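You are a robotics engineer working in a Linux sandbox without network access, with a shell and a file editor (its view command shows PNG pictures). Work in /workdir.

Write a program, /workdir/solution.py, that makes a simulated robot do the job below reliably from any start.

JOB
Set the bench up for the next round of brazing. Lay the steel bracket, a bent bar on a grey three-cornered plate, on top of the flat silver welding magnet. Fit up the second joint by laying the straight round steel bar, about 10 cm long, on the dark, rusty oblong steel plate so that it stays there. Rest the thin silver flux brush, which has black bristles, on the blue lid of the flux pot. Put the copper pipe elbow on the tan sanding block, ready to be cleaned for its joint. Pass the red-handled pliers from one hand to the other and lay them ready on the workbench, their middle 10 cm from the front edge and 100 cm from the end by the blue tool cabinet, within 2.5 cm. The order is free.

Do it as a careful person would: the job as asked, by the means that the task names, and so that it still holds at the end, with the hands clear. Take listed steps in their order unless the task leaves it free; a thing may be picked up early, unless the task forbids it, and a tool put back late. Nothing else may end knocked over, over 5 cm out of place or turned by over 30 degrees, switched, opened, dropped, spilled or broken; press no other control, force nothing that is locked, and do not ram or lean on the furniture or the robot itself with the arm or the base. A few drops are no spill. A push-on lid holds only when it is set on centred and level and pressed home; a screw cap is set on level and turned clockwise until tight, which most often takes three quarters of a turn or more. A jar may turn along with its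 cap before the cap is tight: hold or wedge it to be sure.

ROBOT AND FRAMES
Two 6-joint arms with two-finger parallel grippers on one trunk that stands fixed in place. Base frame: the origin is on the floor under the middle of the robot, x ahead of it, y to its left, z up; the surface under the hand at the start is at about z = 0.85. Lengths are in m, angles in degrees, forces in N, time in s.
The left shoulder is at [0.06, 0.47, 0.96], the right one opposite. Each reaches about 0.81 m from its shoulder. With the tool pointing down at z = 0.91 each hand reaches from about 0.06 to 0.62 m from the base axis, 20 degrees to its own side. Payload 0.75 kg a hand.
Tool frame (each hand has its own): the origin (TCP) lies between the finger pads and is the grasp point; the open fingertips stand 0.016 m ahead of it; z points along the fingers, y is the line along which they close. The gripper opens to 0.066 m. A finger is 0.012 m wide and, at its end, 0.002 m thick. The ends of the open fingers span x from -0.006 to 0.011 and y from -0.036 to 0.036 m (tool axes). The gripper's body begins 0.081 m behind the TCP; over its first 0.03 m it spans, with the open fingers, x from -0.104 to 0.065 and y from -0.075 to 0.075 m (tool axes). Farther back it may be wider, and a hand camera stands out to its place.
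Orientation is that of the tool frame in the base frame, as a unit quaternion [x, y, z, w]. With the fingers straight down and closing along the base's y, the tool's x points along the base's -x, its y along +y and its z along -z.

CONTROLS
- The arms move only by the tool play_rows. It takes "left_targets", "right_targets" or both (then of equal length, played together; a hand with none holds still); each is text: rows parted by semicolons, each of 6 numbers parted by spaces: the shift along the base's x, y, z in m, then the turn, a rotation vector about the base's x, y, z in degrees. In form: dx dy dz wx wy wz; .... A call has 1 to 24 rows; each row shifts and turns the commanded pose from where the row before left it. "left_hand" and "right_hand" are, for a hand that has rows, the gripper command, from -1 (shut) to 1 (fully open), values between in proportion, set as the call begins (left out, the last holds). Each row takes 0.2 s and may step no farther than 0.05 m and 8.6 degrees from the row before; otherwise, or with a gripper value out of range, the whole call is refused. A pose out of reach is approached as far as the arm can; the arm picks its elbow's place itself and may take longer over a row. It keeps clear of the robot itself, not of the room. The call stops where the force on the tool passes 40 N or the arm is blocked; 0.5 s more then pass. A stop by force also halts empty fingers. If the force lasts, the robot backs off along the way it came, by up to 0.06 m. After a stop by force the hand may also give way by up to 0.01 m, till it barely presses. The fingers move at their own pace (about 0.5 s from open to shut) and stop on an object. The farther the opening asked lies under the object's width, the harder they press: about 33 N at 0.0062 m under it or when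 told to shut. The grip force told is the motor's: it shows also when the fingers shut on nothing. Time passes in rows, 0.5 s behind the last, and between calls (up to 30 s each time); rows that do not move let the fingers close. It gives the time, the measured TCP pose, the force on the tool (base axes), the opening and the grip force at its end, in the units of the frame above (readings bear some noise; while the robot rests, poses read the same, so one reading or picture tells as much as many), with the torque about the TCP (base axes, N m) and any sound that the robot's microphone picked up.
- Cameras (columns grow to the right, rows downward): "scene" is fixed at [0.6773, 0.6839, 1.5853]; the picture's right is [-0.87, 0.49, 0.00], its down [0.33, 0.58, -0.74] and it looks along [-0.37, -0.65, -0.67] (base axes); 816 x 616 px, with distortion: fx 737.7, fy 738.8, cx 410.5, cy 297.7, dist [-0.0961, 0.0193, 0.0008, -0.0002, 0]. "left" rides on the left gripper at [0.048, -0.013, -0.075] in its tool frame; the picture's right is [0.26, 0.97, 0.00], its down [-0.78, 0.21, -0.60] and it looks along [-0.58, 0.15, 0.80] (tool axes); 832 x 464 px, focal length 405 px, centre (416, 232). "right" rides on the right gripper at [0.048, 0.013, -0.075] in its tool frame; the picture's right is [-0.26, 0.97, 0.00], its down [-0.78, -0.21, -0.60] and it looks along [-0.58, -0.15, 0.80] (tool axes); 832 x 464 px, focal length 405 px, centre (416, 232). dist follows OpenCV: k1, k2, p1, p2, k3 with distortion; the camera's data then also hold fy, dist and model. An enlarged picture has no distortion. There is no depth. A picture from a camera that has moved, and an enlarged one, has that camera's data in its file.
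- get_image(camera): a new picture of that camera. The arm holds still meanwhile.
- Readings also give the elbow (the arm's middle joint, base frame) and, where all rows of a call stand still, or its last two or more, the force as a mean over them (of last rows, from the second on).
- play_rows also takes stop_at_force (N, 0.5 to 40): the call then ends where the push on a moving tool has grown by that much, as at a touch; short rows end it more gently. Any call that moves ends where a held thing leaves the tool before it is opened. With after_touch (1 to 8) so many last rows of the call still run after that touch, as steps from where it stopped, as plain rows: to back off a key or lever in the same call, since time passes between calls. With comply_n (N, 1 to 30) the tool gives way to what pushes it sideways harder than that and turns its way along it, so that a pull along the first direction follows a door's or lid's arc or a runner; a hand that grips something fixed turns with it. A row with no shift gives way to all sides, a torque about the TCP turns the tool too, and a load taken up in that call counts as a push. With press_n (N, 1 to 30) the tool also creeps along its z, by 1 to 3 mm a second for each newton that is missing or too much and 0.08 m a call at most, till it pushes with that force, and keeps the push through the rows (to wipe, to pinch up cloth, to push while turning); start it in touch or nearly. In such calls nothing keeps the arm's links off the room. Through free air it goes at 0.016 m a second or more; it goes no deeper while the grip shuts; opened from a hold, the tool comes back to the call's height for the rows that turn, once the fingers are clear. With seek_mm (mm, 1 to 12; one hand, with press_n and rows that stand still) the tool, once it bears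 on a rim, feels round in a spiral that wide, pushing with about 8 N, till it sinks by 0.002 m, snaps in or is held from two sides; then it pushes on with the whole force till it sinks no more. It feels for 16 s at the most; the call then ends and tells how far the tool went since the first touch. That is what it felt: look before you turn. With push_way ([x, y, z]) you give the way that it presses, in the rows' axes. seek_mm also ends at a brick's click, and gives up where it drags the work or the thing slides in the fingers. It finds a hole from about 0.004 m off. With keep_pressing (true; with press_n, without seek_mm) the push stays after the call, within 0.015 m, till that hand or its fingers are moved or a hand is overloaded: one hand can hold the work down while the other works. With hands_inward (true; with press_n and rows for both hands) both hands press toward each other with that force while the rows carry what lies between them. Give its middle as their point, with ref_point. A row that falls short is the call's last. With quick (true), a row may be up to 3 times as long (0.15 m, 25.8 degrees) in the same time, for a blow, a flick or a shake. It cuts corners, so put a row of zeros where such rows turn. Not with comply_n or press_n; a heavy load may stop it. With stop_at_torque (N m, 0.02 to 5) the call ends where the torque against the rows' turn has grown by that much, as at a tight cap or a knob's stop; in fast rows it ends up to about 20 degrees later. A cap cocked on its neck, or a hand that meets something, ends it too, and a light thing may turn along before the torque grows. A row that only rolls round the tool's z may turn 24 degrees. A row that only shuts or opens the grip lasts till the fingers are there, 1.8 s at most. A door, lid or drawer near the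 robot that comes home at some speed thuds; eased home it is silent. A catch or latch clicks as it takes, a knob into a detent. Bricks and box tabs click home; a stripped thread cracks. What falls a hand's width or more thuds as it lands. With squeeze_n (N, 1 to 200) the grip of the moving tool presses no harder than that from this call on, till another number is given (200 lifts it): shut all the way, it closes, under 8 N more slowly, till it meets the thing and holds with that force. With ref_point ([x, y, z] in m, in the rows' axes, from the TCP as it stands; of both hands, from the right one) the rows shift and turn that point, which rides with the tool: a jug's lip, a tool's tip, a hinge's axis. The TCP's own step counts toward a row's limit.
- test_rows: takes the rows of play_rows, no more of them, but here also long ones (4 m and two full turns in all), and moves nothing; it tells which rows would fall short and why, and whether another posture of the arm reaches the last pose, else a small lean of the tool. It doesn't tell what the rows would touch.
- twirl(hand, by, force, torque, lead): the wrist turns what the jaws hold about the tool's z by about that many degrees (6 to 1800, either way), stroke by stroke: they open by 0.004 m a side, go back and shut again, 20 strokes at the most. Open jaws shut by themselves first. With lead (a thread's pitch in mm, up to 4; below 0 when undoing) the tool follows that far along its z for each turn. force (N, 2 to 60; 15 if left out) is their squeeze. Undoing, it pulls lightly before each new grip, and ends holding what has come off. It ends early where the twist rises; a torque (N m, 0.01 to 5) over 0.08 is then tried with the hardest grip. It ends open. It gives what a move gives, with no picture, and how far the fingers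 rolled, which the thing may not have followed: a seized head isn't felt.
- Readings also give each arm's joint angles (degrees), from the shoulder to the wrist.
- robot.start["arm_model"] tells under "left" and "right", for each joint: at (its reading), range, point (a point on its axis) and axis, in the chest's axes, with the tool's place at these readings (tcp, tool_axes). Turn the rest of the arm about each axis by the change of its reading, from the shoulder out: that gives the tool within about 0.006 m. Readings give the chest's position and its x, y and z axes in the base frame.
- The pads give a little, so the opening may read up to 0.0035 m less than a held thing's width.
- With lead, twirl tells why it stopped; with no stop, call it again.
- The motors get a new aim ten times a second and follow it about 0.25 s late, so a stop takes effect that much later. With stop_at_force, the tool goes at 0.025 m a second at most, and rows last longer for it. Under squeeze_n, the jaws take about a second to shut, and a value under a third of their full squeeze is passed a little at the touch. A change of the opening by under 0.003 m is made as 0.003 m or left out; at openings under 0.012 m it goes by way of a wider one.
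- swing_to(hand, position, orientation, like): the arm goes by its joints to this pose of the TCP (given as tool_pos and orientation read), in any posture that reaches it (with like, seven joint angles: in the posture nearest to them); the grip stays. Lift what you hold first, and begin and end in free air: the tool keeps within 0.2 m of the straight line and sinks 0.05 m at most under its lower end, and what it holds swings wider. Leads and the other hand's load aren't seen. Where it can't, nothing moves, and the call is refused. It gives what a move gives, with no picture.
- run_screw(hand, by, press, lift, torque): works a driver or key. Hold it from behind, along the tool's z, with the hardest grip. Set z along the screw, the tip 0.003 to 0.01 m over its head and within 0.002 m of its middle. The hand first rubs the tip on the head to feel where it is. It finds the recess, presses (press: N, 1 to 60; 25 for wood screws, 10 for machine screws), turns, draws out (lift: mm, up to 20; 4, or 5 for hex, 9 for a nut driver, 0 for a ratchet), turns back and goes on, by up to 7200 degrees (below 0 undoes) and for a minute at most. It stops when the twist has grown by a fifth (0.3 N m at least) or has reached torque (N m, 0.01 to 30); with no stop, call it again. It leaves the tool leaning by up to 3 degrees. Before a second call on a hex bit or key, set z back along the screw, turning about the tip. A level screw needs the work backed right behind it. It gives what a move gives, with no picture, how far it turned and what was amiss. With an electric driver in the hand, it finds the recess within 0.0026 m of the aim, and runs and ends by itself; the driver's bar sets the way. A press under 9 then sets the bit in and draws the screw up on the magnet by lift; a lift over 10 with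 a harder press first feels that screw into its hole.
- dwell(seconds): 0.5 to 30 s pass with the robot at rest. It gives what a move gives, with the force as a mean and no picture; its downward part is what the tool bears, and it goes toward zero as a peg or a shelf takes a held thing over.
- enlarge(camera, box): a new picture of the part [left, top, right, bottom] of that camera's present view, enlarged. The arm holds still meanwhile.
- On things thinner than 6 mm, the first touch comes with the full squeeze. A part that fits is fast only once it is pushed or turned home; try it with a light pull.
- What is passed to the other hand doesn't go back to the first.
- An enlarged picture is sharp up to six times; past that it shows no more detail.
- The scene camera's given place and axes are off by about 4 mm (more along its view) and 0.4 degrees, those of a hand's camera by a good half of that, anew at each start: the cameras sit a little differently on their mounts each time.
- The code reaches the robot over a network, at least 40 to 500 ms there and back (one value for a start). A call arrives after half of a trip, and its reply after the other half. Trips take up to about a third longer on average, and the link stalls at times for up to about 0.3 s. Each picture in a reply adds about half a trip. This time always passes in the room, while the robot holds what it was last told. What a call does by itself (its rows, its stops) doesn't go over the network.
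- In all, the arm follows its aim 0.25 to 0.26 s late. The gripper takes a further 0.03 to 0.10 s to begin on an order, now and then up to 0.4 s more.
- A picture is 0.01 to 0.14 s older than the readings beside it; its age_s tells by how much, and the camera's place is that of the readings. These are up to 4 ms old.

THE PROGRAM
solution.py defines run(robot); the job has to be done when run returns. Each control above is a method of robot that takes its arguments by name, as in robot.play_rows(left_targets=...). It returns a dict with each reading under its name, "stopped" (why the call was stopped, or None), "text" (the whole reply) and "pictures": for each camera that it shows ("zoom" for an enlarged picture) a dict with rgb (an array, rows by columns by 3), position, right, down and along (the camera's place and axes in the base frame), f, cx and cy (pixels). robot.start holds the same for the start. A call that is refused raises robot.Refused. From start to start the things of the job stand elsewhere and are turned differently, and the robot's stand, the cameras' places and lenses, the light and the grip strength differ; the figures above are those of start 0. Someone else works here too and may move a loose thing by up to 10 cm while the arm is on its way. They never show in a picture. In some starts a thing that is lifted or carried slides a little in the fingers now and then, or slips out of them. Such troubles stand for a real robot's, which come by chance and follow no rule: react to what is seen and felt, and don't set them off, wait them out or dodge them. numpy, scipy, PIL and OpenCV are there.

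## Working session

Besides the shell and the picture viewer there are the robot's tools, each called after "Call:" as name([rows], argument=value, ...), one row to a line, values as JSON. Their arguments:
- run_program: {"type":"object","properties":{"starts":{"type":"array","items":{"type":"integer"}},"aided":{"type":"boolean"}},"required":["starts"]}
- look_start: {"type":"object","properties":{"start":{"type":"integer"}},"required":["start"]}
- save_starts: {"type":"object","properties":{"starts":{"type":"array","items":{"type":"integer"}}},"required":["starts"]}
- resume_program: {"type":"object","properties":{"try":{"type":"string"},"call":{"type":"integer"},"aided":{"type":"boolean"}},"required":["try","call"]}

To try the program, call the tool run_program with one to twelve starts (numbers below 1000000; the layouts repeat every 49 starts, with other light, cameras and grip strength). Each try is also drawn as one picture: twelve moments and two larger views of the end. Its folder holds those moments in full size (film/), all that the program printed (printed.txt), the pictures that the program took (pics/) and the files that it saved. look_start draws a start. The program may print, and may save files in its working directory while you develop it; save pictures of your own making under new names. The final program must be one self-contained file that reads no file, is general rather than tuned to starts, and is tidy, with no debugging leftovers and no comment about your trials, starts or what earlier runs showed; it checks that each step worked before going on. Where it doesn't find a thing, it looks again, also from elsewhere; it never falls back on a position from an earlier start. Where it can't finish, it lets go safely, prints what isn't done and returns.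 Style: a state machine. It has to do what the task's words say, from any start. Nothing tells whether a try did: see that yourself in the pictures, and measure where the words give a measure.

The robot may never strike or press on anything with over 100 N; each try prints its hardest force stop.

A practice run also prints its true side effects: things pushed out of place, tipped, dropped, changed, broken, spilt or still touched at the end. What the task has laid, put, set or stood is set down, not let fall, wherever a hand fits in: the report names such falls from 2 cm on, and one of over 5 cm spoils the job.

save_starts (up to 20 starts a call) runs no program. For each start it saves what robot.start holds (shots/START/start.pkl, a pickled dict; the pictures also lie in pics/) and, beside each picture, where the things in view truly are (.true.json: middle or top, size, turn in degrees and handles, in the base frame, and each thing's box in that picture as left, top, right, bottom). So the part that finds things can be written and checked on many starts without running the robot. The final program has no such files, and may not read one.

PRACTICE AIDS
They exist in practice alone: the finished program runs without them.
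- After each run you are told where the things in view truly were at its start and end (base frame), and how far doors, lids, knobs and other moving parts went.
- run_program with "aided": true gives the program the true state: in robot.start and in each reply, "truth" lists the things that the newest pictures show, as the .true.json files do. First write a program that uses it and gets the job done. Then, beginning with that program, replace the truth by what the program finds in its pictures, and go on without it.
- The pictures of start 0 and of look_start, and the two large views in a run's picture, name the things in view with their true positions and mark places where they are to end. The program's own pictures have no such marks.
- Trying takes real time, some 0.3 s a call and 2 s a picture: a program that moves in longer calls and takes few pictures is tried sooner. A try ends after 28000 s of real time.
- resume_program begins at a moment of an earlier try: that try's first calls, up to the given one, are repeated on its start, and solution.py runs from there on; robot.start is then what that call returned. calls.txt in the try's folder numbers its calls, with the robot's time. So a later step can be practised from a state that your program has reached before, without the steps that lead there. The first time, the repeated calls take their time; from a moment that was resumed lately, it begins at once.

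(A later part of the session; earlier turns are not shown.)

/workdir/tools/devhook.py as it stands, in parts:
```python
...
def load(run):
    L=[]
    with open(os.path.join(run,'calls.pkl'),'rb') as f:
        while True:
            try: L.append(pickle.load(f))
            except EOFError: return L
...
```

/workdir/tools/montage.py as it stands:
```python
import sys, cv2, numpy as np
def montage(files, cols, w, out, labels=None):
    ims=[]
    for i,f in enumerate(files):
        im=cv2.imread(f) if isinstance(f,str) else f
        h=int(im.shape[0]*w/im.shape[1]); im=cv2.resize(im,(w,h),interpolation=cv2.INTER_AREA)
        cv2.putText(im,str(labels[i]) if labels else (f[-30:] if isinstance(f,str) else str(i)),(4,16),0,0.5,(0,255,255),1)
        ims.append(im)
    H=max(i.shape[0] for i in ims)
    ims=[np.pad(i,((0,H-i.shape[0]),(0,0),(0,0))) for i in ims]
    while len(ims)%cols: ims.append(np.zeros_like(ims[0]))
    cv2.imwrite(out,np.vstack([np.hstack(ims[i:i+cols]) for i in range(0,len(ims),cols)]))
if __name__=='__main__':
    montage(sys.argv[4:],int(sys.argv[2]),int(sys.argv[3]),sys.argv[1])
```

View /workdir/view/m.png

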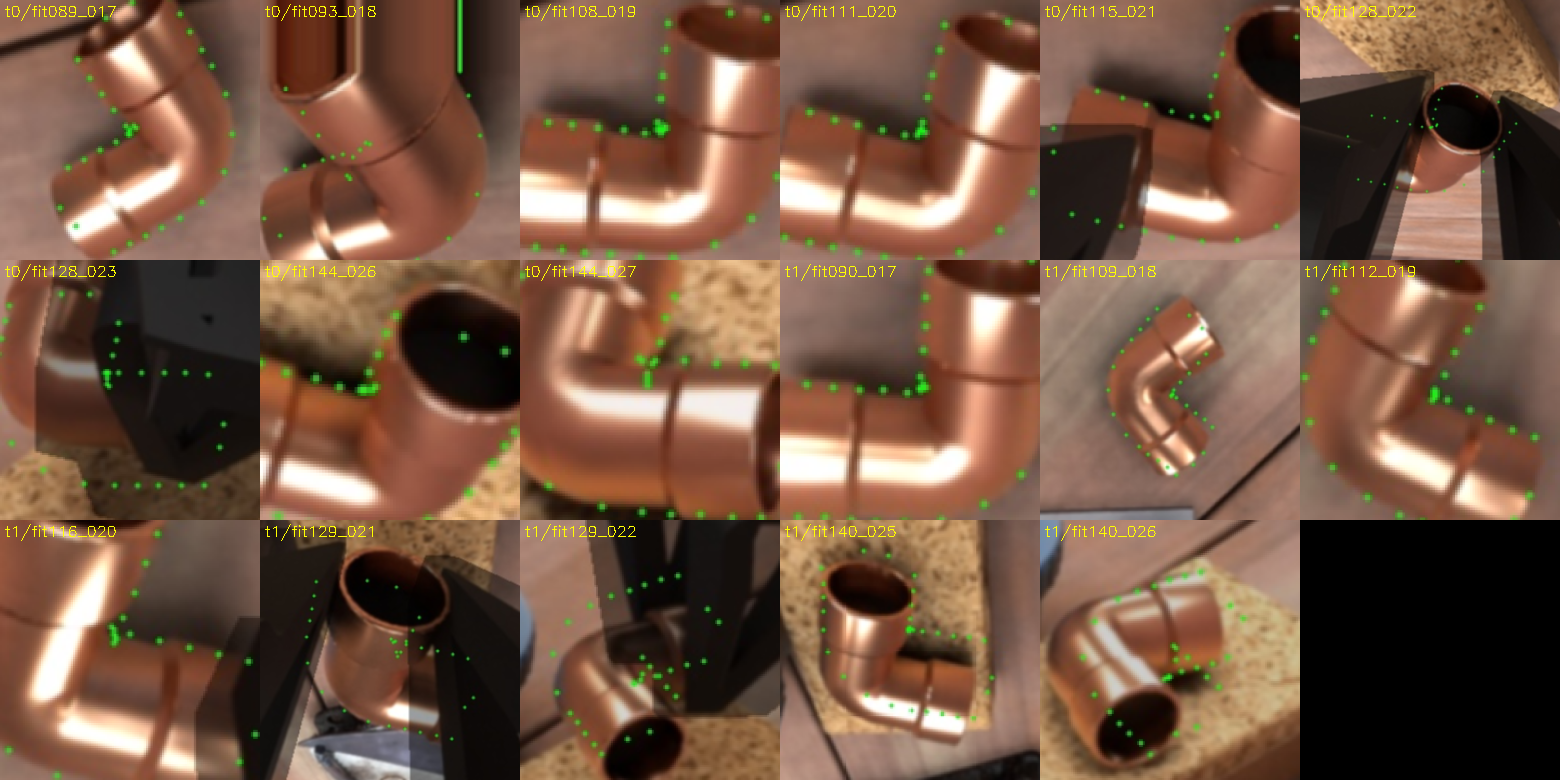

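```bash
cd /workdir; python3 tools/montage.py view/m.png 3 530 runs/010_start0/fit/187_03[012]*.jpg runs/010_start1/fit/212_03[123]*.jpg runs/010_start1/fit/221*.jpg runs/010_start1/fit/194*.jpg; python3 tools/calls.py runs/010_start1 170 174 202 221 | cut -c1-150; grep inhand runs/010_start1/log.txt; python3 - <<'E'
import sys; sys.path.insert(0,'tools')
from devhook import load
L=load('runs/010_start1')
print(L[173][2]['text'])
for i,(n,k,r) in enumerate(L):
    if 160<=i<=236:
        for t in r.get('truth') or []:
            if t['name']=='pliers': print(i,n,t)
E
```

```text
170 r n1 ask 0 0 3 got -0.1 -0.1 0.2 z15.1 lag 0 1 1 ql 0.1 -0.2 -0.0 0.2 -0.1 -0.2 F -1 -1 6 sp 0.448/0.448 w50.2 
171 r n3 ask 0 0 0 got 0.0 -0.3 0.0 z15.1 lag 0 2 1 ql 0.1 -0.2 -0.1 0.2 -0.1 -0.2 F 1 -2 7 sp 0.448/0.448 w22.4 
172 r n8 ask 4 1 55 got -0.6 0.8 33.0 z48.1 lag 5 2 23 ql 0.1 -2.7 -0.9 0.0 0.4 0.5 F 2 -1 -12 sp 0.457/0.460 w22.4 
173 r n3 ask -2 -0 36 got -0.2 2.0 37.0 z85.1 lag 0 0 0 ql 0.0 0.0 0.0 0.0 0.0 0.0 F -3 -1 -1 sp 0.469/0.469 w0.0 stopped in row 3 (right hand): the h
174 r n3 ask 0 0 0 got 0.0 0.0 0.1 z85.2 lag 0 0 -0 ql 0.0 0.0 0.0 0.0 -0.0 -0.0 F -3 -2 -1 sp 0.469/0.469 w20.1 
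202 r n3 ask 0 0 0 got -0.1 -0.5 0.1 z14.6 lag 1 0 1 ql -0.0 -0.1 0.0 0.0 -0.2 0.1 F -9 -2 6 sp 0.456/0.456 w22.8 
203 r n8 ask 5 1 55 got -0.6 -0.3 32.7 z47.3 lag 6 2 23 ql -0.0 -2.7 -0.8 0.1 0.2 0.1 F -0 -1 -13 sp 0.465/0.468 w22.4 
204 r n3 ask -2 -0 36 got 0.4 0.3 34.8 z82.1 lag 3 1 24 ql -0.1 -2.8 -0.8 0.1 0.3 0.2 F 1 0 -11 sp 0.477/0.480 w22.4 
205 r n12 ask -122 105 -7 got -119.2 104.0 3.8 z85.9 lag 1 2 13 ql -0.0 -2.0 -0.1 0.4 -0.2 0.2 F 14 9 -3 sp 0.388/0.388 w22.4 
206 r n4 ask 3 -2 -35 got 0.5 -1.2 -22.3 z63.6 lag 3 1 -0 ql -0.2 0.1 -0.1 0.2 -0.6 -0.2 F 1 1 6 sp 0.379/0.379 w22.4 
207 r n2 ask -1 3 -2 got 0.7 1.8 -3.5 z60.1 lag 1 2 1 ql 0.1 -0.0 -0.2 0.2 -0.3 -0.2 F 0 -1 4 sp 0.378/0.379 w22.4 
208 l n3 ask 0 0 0 got 0.0 0.0 0.0 z197.0 lag -1 -3 1 ql -0.5 -0.0 -0.2 0.1 -0.5 -0.3 F -1 0 -0 sp 0.366/0.367 w66.1 
209 l n13 ask 121 -385 -89 got 117.7 -380.2 -97.6 z99.4 lag 2 -7 9 ql 0.0 0.5 -2.1 0.2 0.2 0.5 F -4 22 -1 sp 0.527/0.533 w66.1 
210 get_image left
211 get_image right
212 enlarge scene
213 l n8 ask 19 -17 -29 got 17.1 -18.6 -27.3 z72.1 lag 4 -6 8 ql 0.2 0.6 -2.1 -0.2 0.3 0.9 F -4 18 3 sp 0.537/0.542 w66.1 
214 l n7 ask 10 -16 -23 got 12.4 -17.4 -24.8 z47.3 lag 2 -5 9 ql 0.1 0.2 -1.6 -0.3 0.2 0.8 F -7 26 -0 sp 0.553/0.556 w66.1 
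215 l n3 ask 0 0 0 got 0.0 -0.1 -0.3 z47.0 lag 2 -5 9 ql 0.1 0.0 -1.4 -0.1 -0.0 0.6 F -6 22 -0 sp 0.553/0.556 w54.3 
216 r n3 ask 0 0 0 got 0.3 0.4 -0.1 z57.8 lag 2 2 4 ql 0.0 -0.2 -0.4 0.1 0.0 -0.2 F 3 2 3 sp 0.378/0.379 w66.1 
217 r n12 ask 11 -11 72 got 9.5 -9.7 60.4 z118.2 lag 3 0 16 ql -0.1 -1.9 -0.8 -0.2 0.1 0.3 F 1 1 -9 sp 0.406/0.409 w66.1 
218 r n17 ask -227 -6 68 got -223.6 -5.5 79.8 z198.0 lag -0 -0 4 ql 0.1 -0.8 -0.1 -0.1 -0.1 -0.5 F 4 11 5 sp 0.360/0.361 w66.1 
219 l n2 ask 7 7 27 got 4.6 5.9 -1.5 z41.8 lag 4 -5 42 ql 0.2 -2.8 -1.6 -0.3 1.0 0.9 F 7 -31 -7 sp 0.553/0.557 w54.3 
220 get_image left
221 enlarge scene
41|  inhand bracket c0.38 s0.95 0.8 -2.0 -9.0 / 0.2 -0.4 0.0
74|  inhand round bar c0.71 s0.50 -0.0 2.6 -7.5 / 0.0 -1.2 -0.0
129|  inhand copper elbow c0.62 s0.81 2.0 -2.0 -4.0 / 0.0 6.8 0.0
212|  inhand pliers c0.73 s0.80 1.2 -4.2 -1.5 / 0.0 -2.1 0.0
221|  inhand pliers c0.64 s1.42 -6.4 2.0 -4.7 / -0.0 -0.4 0.0
253|  inhand flux brush c0.76 s0.47 2.5 1.7 -3.6 / 0.0 -0.8 0.0
time: 266.4
left_tool_pos: [0.1267, 0.2504, 1.0468]
left_orientation: [0.516, 0.856, -0.027, -0.015]
left_contact_force: [-2.6, 1.4, -1.7]
left_moment: [-0.28, -0.17, 0.05]
left_width: 0.0661
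left_grasp_force: 0.0
left_joint angles: [70.0, -25.0, 0.0, 117.1, 3.5, 87.4, 7.8]
left_elbow: [0.035, 0.5381, 1.257]
right_tool_pos: [0.4461, -0.3477, 0.9351]
right_orientation: [0.0, 0.996, 0.014, -0.087]
right_contact_force: [-2.7, -0.8, -1.4]
right_moment: [0.03, -0.2, -0.03]
right_width: 0.0
right_grasp_force: 19.3
right_joint angles: [15.5, 18.5, 0.0, 89.8, 4.2, 81.0, 14.4]
right_elbow: [0.2061, -0.4291, 1.226]
right joints allow a turn about the tool's z of: [160.0, -190.0]
chest position: [0.0001, 0.0001, 0.96]
chest axes: [[1.0, 0.0, 0.0], [0.0, 1.0, 0.0], [0.0, 0.0, 1.0]]
stopped in row 3 (right hand): the held thing left the tool; the commanded pose is now the measured one
160 get_image {'name': 'pliers', 'centre': [0.396, -0.365, 0.858], 'size': [0.173, 0.04, 0.016], 'yaw': 0.0, 'tilt': 1, 'foot_top_z': [0.848, 0.867], 'handles': [[0.356, -0.357, 0.857]]}
161 play_rows {'name': 'pliers', 'centre': [0.396, -0.365, 0.858], 'size': [0.173, 0.04, 0.016], 'yaw': 0.0, 'tilt': 1, 'foot_top_z': [0.848, 0.867], 'handles': [[0.356, -0.357, 0.857]]}
162 play_rows {'name': 'pliers', 'centre': [0.396, -0.365, 0.858], 'size': [0.173, 0.04, 0.016], 'yaw': 0.0, 'tilt': 1, 'foot_top_z': [0.848, 0.867], 'handles': [[0.356, -0.357, 0.857]]}
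163 get_image {'name': 'pliers', 'centre': [0.396, -0.365, 0.858], 'size': [0.173, 0.04, 0.016], 'yaw': 0.0, 'tilt': 1, 'foot_top_z': [0.848, 0.867], 'handles': [[0.356, -0.357, 0.857]]}
164 play_rows {'name': 'pliers', 'centre': [0.396, -0.365, 0.858], 'size': [0.173, 0.04, 0.016], 'yaw': 0.0, 'tilt': 1, 'foot_top_z': [0.848, 0.867], 'handles': [[0.356, -0.357, 0.857]]}
165 play_rows {'name': 'pliers', 'centre': [0.396, -0.365, 0.858], 'size': [0.173, 0.04, 0.016], 'yaw': 0.0, 'tilt': 1, 'foot_top_z': [0.848, 0.867], 'handles': [[0.356, -0.357, 0.857]]}
166 play_rows {'name': 'pliers', 'centre': [0.396, -0.365, 0.858], 'size': [0.173, 0.04, 0.016], 'yaw': 0.0, 'tilt': 1, 'foot_top_z': [0.848, 0.867], 'handles': [[0.356, -0.357, 0.857]]}
167 play_rows {'name': 'pliers', 'centre': [0.396, -0.365, 0.858], 'size': [0.173, 0.04, 0.016], 'yaw': 0.0, 'tilt': 1, 'foot_top_z': [0.848, 0.867], 'handles': [[0.356, -0.357, 0.857]]}
168 play_rows {'name': 'pliers', 'centre': [0.396, -0.365, 0.858], 'size': [0.173, 0.04, 0.016], 'yaw': 0.0, 'tilt': 1, 'foot_top_z': [0.848, 0.867], 'handles': [[0.356, -0.357, 0.857]]}
169 play_rows {'name': 'pliers', 'centre': [0.396, -0.365, 0.858], 'size': [0.173, 0.04, 0.016], 'yaw': 0.0, 'tilt': 1, 'foot_top_z': [0.848, 0.867], 'handles': [[0.356, -0.357, 0.857]]}
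170 play_rows {'name': 'pliers', 'centre': [0.396, -0.365, 0.858], 'size': [0.173, 0.04, 0.016], 'yaw': 0.0, 'tilt': 1, 'foot_top_z': [0.848, 0.867], 'handles': [[0.356, -0.357, 0.857]]}
171 play_rows {'name': 'pliers', 'centre': [0.396, -0.364, 0.858], 'size': [0.173, 0.04, 0.016], 'yaw': 2.0, 'tilt': 1, 'foot_top_z': [0.849, 0.867], 'handles': [[0.355, -0.358, 0.857]]}
172 play_rows {'name': 'pliers', 'centre': [0.395, -0.364, 0.886], 'size': [0.173, 0.04, 0.016], 'yaw': 3.0, 'tilt': 5, 'foot_top_z': [0.87, 0.903], 'handles': [[0.355, -0.358, 0.883]]}
173 play_rows {'name': 'pliers', 'centre': [0.402, -0.358, 0.858], 'size': [0.173, 0.04, 0.016], 'yaw': 6.0, 'tilt': 1, 'foot_top_z': [0.848, 0.867], 'handles': [[0.361, -0.355, 0.857]]}
174 play_rows {'name': 'pliers', 'centre': [0.402, -0.358, 0.858], 'size': [0.173, 0.04, 0.016], 'yaw': 6.0, 'tilt': 1, 'foot_top_z': [0.848, 0.867], 'handles': [[0.361, -0.355, 0.857]]}
175 play_rows {'name': 'pliers', 'centre': [0.402, -0.358, 0.858], 'size': [0.173, 0.04, 0.016], 'yaw': 6.0, 'tilt': 1, 'foot_top_z': [0.848, 0.867], 'handles': [[0.361, -0.355, 0.857]]}
176 swing_to {'name': 'pliers', 'centre': [0.402, -0.358, 0.858], 'size': [0.173, 0.04, 0.016], 'yaw': 6.0, 'tilt': 1, 'foot_top_z': [0.848, 0.867], 'handles': [[0.361, -0.355, 0.857]]}
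177 play_rows {'name': 'pliers', 'centre': [0.402, -0.358, 0.858], 'size': [0.173, 0.04, 0.016], 'yaw': 6.0, 'tilt': 1, 'foot_top_z': [0.848, 0.867], 'handles': [[0.361, -0.355, 0.857]]}
178 get_image {'name': 'pliers', 'centre': [0.402, -0.358, 0.858], 'size': [0.173, 0.04, 0.016], 'yaw': 6.0, 'tilt': 1, 'foot_top_z': [0.848, 0.867], 'handles': [[0.361, -0.355, 0.857]]}
179 get_image {'name': 'pliers', 'centre': [0.402, -0.358, 0.858], 'size': [0.173, 0.04, 0.016], 'yaw': 6.0, 'tilt': 1, 'foot_top_z': [0.848, 0.867], 'handles': [[0.361, -0.355, 0.857]]}
180 enlarge {'name': 'pliers', 'centre': [0.402, -0.358, 0.858], 'size': [0.173, 0.04, 0.016], 'yaw': 6.0, 'tilt': 1, 'foot_top_z': [0.848, 0.867], 'handles': [[0.361, -0.355, 0.857]]}
181 enlarge {'name': 'pliers', 'centre': [0.402, -0.358, 0.858], 'size': [0.173, 0.04, 0.016], 'yaw': 6.0, 'tilt': 1, 'foot_top_z': [0.848, 0.867], 'handles': [[0.361, -0.355, 0.857]]}
182 enlarge {'name': 'pliers', 'centre': [0.402, -0.358, 0.858], 'size': [0.173, 0.04, 0.016], 'yaw': 6.0, 'tilt': 1, 'foot_top_z': [0.848, 0.867], 'handles': [[0.361, -0.355, 0.857]]}
183 enlarge {'name': 'pliers', 'centre': [0.402, -0.358, 0.858], 'size': [0.173, 0.04, 0.016], 'yaw': 6.0, 'tilt': 1, 'foot_top_z': [0.848, 0.867], 'handles': [[0.361, -0.355, 0.857]]}
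184 enlarge {'name': 'pliers', 'centre': [0.402, -0.358, 0.858], 'size': [0.173, 0.04, 0.016], 'yaw': 6.0, 'tilt': 1, 'foot_top_z': [0.848, 0.867], 'handles': [[0.361, -0.355, 0.857]]}
185 enlarge {'name': 'pliers', 'centre': [0.402, -0.358, 0.858], 'size': [0.173, 0.04, 0.016], 'yaw': 6.0, 'tilt': 1, 'foot_top_z': [0.848, 0.867], 'handles': [[0.361, -0.355, 0.857]]}
186 enlarge {'name': 'pliers', 'centre': [0.402, -0.358, 0.858], 'size': [0.173, 0.04, 0.016], 'yaw': 6.0, 'tilt': 1, 'foot_top_z': [0.848, 0.867], 'handles': [[0.361, -0.355, 0.857]]}
187 enlarge {'name': 'pliers', 'centre': [0.402, -0.358, 0.858], 'size': [0.173, 0.04, 0.016], 'yaw': 6.0, 'tilt': 1, 'foot_top_z': [0.848, 0.867], 'handles': [[0.361, -0.355, 0.857]]}
188 play_rows {'name': 'pliers', 'centre': [0.402, -0.358, 0.858], 'size': [0.173, 0.04, 0.016], 'yaw': 6.0, 'tilt': 1, 'foot_top_z': [0.848, 0.867], 'handles': [[0.361, -0.355, 0.857]]}
189 play_rows {'name': 'pliers', 'centre': [0.402, -0.358, 0.858], 'size': [0.173, 0.04, 0.016], 'yaw': 6.0, 'tilt': 1, 'foot_top_z': [0.848, 0.867], 'handles': [[0.361, -0.355, 0.857]]}
190 get_image {'name': 'pliers', 'centre': [0.402, -0.358, 0.858], 'size': [0.173, 0.04, 0.016], 'yaw': 6.0, 'tilt': 1, 'foot_top_z': [0.848, 0.867], 'handles': [[0.361, -0.355, 0.857]]}
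191 play_rows {'name': 'pliers', 'centre': [0.402, -0.358, 0.858], 'size': [0.173, 0.04, 0.016], 'yaw': 6.0, 'tilt': 1, 'foot_top_z': [0.848, 0.867], 'handles': [[0.361, -0.355, 0.857]]}
192 play_rows {'name': 'pliers', 'centre': [0.402, -0.358, 0.858], 'size': [0.173, 0.04, 0.016], 'yaw': 6.0, 'tilt': 1, 'foot_top_z': [0.848, 0.867], 'handles': [[0.361, -0.355, 0.857]]}
193 play_rows {'name': 'pliers', 'centre': [0.402, -0.358, 0.858], 'size': [0.173, 0.04, 0.016], 'yaw': 6.0, 'tilt': 1, 'foot_top_z': [0.848, 0.867], 'handles': [[0.361, -0.355, 0.857]]}
194 get_image {'name': 'pliers', 'centre': [0.402, -0.358, 0.858], 'size': [0.173, 0.04, 0.016], 'yaw': 6.0, 'tilt': 1, 'foot_top_z': [0.848, 0.867], 'handles': [[0.361, -0.355, 0.857]]}
195 play_rows {'name': 'pliers', 'centre': [0.402, -0.358, 0.858], 'size': [0.173, 0.04, 0.016], 'yaw': 6.0, 'tilt': 1, 'foot_top_z': [0.848, 0.867], 'handles': [[0.361, -0.355, 0.857]]}
196 play_rows {'name': 'pliers', 'centre': [0.402, -0.358, 0.858], 'size': [0.173, 0.04, 0.016], 'yaw': 6.0, 'tilt': 1, 'foot_top_z': [0.848, 0.867], 'handles': [[0.361, -0.355, 0.857]]}
197 play_rows {'name': 'pliers', 'centre': [0.402, -0.358, 0.858], 'size': [0.173, 0.04, 0.016], 'yaw': 6.0, 'tilt': 1, 'foot_top_z': [0.848, 0.867], 'handles': [[0.361, -0.355, 0.857]]}
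198 play_rows {'name': 'pliers', 'centre': [0.402, -0.358, 0.858], 'size': [0.173, 0.04, 0.016], 'yaw': 6.0, 'tilt': 1, 'foot_top_z': [0.848, 0.867], 'handles': [[0.361, -0.355, 0.857]]}
199 play_rows {'name': 'pliers', 'centre': [0.402, -0.358, 0.858], 'size': [0.173, 0.04, 0.016], 'yaw': 6.0, 'tilt': 1, 'foot_top_z': [0.848, 0.867], 'handles': [[0.361, -0.355, 0.857]]}
200 play_rows {'name': 'pliers', 'centre': [0.402, -0.358, 0.858], 'size': [0.173, 0.04, 0.016], 'yaw': 6.0, 'tilt': 1, 'foot_top_z': [0.848, 0.867], 'handles': [[0.361, -0.355, 0.857]]}
201 play_rows {'name': 'pliers', 'centre': [0.402, -0.358, 0.858], 'size': [0.173, 0.04, 0.016], 'yaw': 6.0, 'tilt': 1, 'foot_top_z': [0.848, 0.867], 'handles': [[0.361, -0.355, 0.857]]}
202 play_rows {'name': 'pliers', 'centre': [0.401, -0.36, 0.858], 'size': [0.173, 0.04, 0.016], 'yaw': 8.0, 'tilt': 1, 'foot_top_z': [0.848, 0.867], 'handles': [[0.36, -0.358, 0.857]]}
203 play_rows {'name': 'pliers', 'centre': [0.401, -0.361, 0.889], 'size': [0.173, 0.04, 0.016], 'yaw': 8.0, 'tilt': 2, 'foot_top_z': [0.877, 0.9], 'handles': [[0.36, -0.359, 0.887]]}
204 play_rows {'name': 'pliers', 'centre': [0.401, -0.361, 0.923], 'size': [0.173, 0.04, 0.016], 'yaw': 8.0, 'tilt': 2, 'foot_top_z': [0.912, 0.935], 'handles': [[0.36, -0.359, 0.922]]}
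205 play_rows {'name': 'pliers', 'centre': [0.292, -0.212, 0.923], 'size': [0.173, 0.04, 0.016], 'yaw': -48.0, 'tilt': 5, 'foot_top_z': [0.908, 0.938], 'handles': [[0.271, -0.177, 0.919]]}
206 play_rows {'name': 'pliers', 'centre': [0.293, -0.213, 0.901], 'size': [0.173, 0.04, 0.016], 'yaw': -49.0, 'tilt': 4, 'foot_top_z': [0.887, 0.915], 'handles': [[0.272, -0.177, 0.898]]}
207 play_rows {'name': 'pliers', 'centre': [0.293, -0.211, 0.897], 'size': [0.173, 0.04, 0.016], 'yaw': -49.0, 'tilt': 4, 'foot_top_z': [0.883, 0.912], 'handles': [[0.272, -0.176, 0.894]]}
208 play_rows {'name': 'pliers', 'centre': [0.293, -0.211, 0.897], 'size': [0.173, 0.04, 0.016], 'yaw': -49.0, 'tilt': 4, 'foot_top_z': [0.883, 0.911], 'handles': [[0.272, -0.176, 0.894]]}
209 play_rows {'name': 'pliers', 'centre': [0.292, -0.211, 0.896], 'size': [0.173, 0.04, 0.016], 'yaw': -49.0, 'tilt': 4, 'foot_top_z': [0.882, 0.911], 'handles': [[0.272, -0.176, 0.893]]}
210 get_image {'name': 'pliers', 'centre': [0.292, -0.211, 0.896], 'size': [0.173, 0.04, 0.016], 'yaw': -49.0, 'tilt': 4, 'foot_top_z': [0.882, 0.911], 'handles': [[0.272, -0.176, 0.893]]}
211 get_image {'name': 'pliers', 'centre': [0.292, -0.211, 0.896], 'size': [0.173, 0.04, 0.016], 'yaw': -49.0, 'tilt': 4, 'foot_top_z': [0.882, 0.911], 'handles': [[0.272, -0.176, 0.893]]}
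212 enlarge {'name': 'pliers', 'centre': [0.292, -0.211, 0.896], 'size': [0.173, 0.04, 0.016], 'yaw': -49.0, 'tilt': 4, 'foot_top_z': [0.882, 0.911], 'handles': [[0.272, -0.176, 0.893]]}
213 play_rows {'name': 'pliers', 'centre': [0.292, -0.211, 0.896], 'size': [0.173, 0.04, 0.016], 'yaw': -49.0, 'tilt': 4, 'foot_top_z': [0.881, 0.91], 'handles': [[0.271, -0.176, 0.893]]}
214 play_rows {'name': 'pliers', 'centre': [0.292, -0.211, 0.896], 'size': [0.173, 0.04, 0.016], 'yaw': -49.0, 'tilt': 4, 'foot_top_z': [0.881, 0.91], 'handles': [[0.271, -0.176, 0.892]]}
215 play_rows {'name': 'pliers', 'centre': [0.292, -0.212, 0.895], 'size': [0.173, 0.04, 0.016], 'yaw': -49.0, 'tilt': 4, 'foot_top_z': [0.881, 0.91], 'handles': [[0.271, -0.176, 0.892]]}
216 play_rows {'name': 'pliers', 'centre': [0.292, -0.211, 0.891], 'size': [0.173, 0.04, 0.016], 'yaw': -49.0, 'tilt': 4, 'foot_top_z': [0.877, 0.905], 'handles': [[0.271, -0.175, 0.888]]}
217 play_rows {'name': 'pliers', 'centre': [0.293, -0.211, 0.891], 'size': [0.173, 0.04, 0.016], 'yaw': -49.0, 'tilt': 4, 'foot_top_z': [0.878, 0.905], 'handles': [[0.272, -0.176, 0.889]]}
218 play_rows {'name': 'pliers', 'centre': [0.293, -0.211, 0.891], 'size': [0.173, 0.04, 0.016], 'yaw': -48.0, 'tilt': 4, 'foot_top_z': [0.877, 0.905], 'handles': [[0.272, -0.176, 0.888]]}
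219 play_rows {'name': 'pliers', 'centre': [0.298, -0.205, 0.888], 'size': [0.173, 0.04, 0.016], 'yaw': -48.0, 'tilt': 2, 'foot_top_z': [0.876, 0.899], 'handles': [[0.277, -0.17, 0.886]]}
220 get_image {'name': 'pliers', 'centre': [0.298, -0.205, 0.888], 'size': [0.173, 0.04, 0.016], 'yaw': -48.0, 'tilt': 2, 'foot_top_z': [0.876, 0.899], 'handles': [[0.277, -0.17, 0.886]]}
221 enlarge {'name': 'pliers', 'centre': [0.298, -0.205, 0.888], 'size': [0.173, 0.04, 0.016], 'yaw': -48.0, 'tilt': 2, 'foot_top_z': [0.876, 0.899], 'handles': [[0.277, -0.169, 0.886]]}
222 play_rows {'name': 'pliers', 'centre': [0.299, -0.199, 0.872], 'size': [0.173, 0.04, 0.016], 'yaw': -49.0, 'tilt': 2, 'foot_top_z': [0.861, 0.882], 'handles': [[0.278, -0.164, 0.871]]}
223 play_rows {'name': 'pliers', 'centre': [0.298, -0.207, 0.881], 'size': [0.173, 0.04, 0.016], 'yaw': -48.0, 'tilt': 3, 'foot_top_z': [0.868, 0.893], 'handles': [[0.277, -0.172, 0.879]]}
224 play_rows {'name': 'pliers', 'centre': [0.299, -0.206, 0.878], 'size': [0.173, 0.04, 0.016], 'yaw': -48.0, 'tilt': 2, 'foot_top_z': [0.867, 0.89], 'handles': [[0.277, -0.171, 0.877]]}
225 play_rows {'name': 'pliers', 'centre': [0.302, -0.203, 0.863], 'size': [0.173, 0.04, 0.016], 'yaw': -48.0, 'tilt': 3, 'foot_top_z': [0.851, 0.875], 'handles': [[0.28, -0.168, 0.861]]}
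226 play_rows {'name': 'pliers', 'centre': [0.302, -0.204, 0.86], 'size': [0.173, 0.04, 0.016], 'yaw': -48.0, 'tilt': 3, 'foot_top_z': [0.848, 0.872], 'handles': [[0.28, -0.169, 0.858]]}
227 play_rows {'name': 'pliers', 'centre': [0.302, -0.204, 0.86], 'size': [0.173, 0.04, 0.016], 'yaw': -48.0, 'tilt': 3, 'foot_top_z': [0.848, 0.872], 'handles': [[0.28, -0.169, 0.858]]}
228 play_rows {'name': 'pliers', 'centre': [0.302, -0.204, 0.86], 'size': [0.173, 0.04, 0.016], 'yaw': -48.0, 'tilt': 2, 'foot_top_z': [0.848, 0.871], 'handles': [[0.28, -0.169, 0.858]]}
229 play_rows {'name': 'pliers', 'centre': [0.302, -0.204, 0.858], 'size': [0.173, 0.04, 0.016], 'yaw': -48.0, 'tilt': 1, 'foot_top_z': [0.848, 0.867], 'handles': [[0.281, -0.169, 0.857]]}
230 play_rows {'name': 'pliers', 'centre': [0.302, -0.204, 0.858], 'size': [0.173, 0.04, 0.016], 'yaw': -48.0, 'tilt': 1, 'foot_top_z': [0.848, 0.867], 'handles': [[0.281, -0.169, 0.857]]}
231 play_rows {'name': 'pliers', 'centre': [0.302, -0.204, 0.858], 'size': [0.173, 0.04, 0.016], 'yaw': -48.0, 'tilt': 1, 'foot_top_z': [0.848, 0.867], 'handles': [[0.281, -0.169, 0.857]]}
232 play_rows {'name': 'pliers', 'centre': [0.302, -0.204, 0.858], 'size': [0.173, 0.04, 0.016], 'yaw': -48.0, 'tilt': 1, 'foot_top_z': [0.848, 0.867], 'handles': [[0.281, -0.169, 0.857]]}
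233 get_image {'name': 'pliers', 'centre': [0.302, -0.204, 0.858], 'size': [0.173, 0.04, 0.016], 'yaw': -48.0, 'tilt': 1, 'foot_top_z': [0.848, 0.867], 'handles': [[0.281, -0.169, 0.857]]}
234 play_rows {'name': 'pliers', 'centre': [0.302, -0.204, 0.858], 'size': [0.173, 0.04, 0.016], 'yaw': -48.0, 'tilt': 1, 'foot_top_z': [0.848, 0.867], 'handles': [[0.281, -0.169, 0.857]]}
235 enlarge {'name': 'pliers', 'centre': [0.302, -0.204, 0.858], 'size': [0.173, 0.04, 0.016], 'yaw': -48.0, 'tilt': 1, 'foot_top_z': [0.848, 0.867], 'handles': [[0.281, -0.169, 0.857]]}
236 get_image {'name': 'pliers', 'centre': [0.302, -0.204, 0.858], 'size': [0.173, 0.04, 0.016], 'yaw': -48.0, 'tilt': 1, 'foot_top_z': [0.848, 0.867], 'handles': [[0.281, -0.169, 0.857]]}
```

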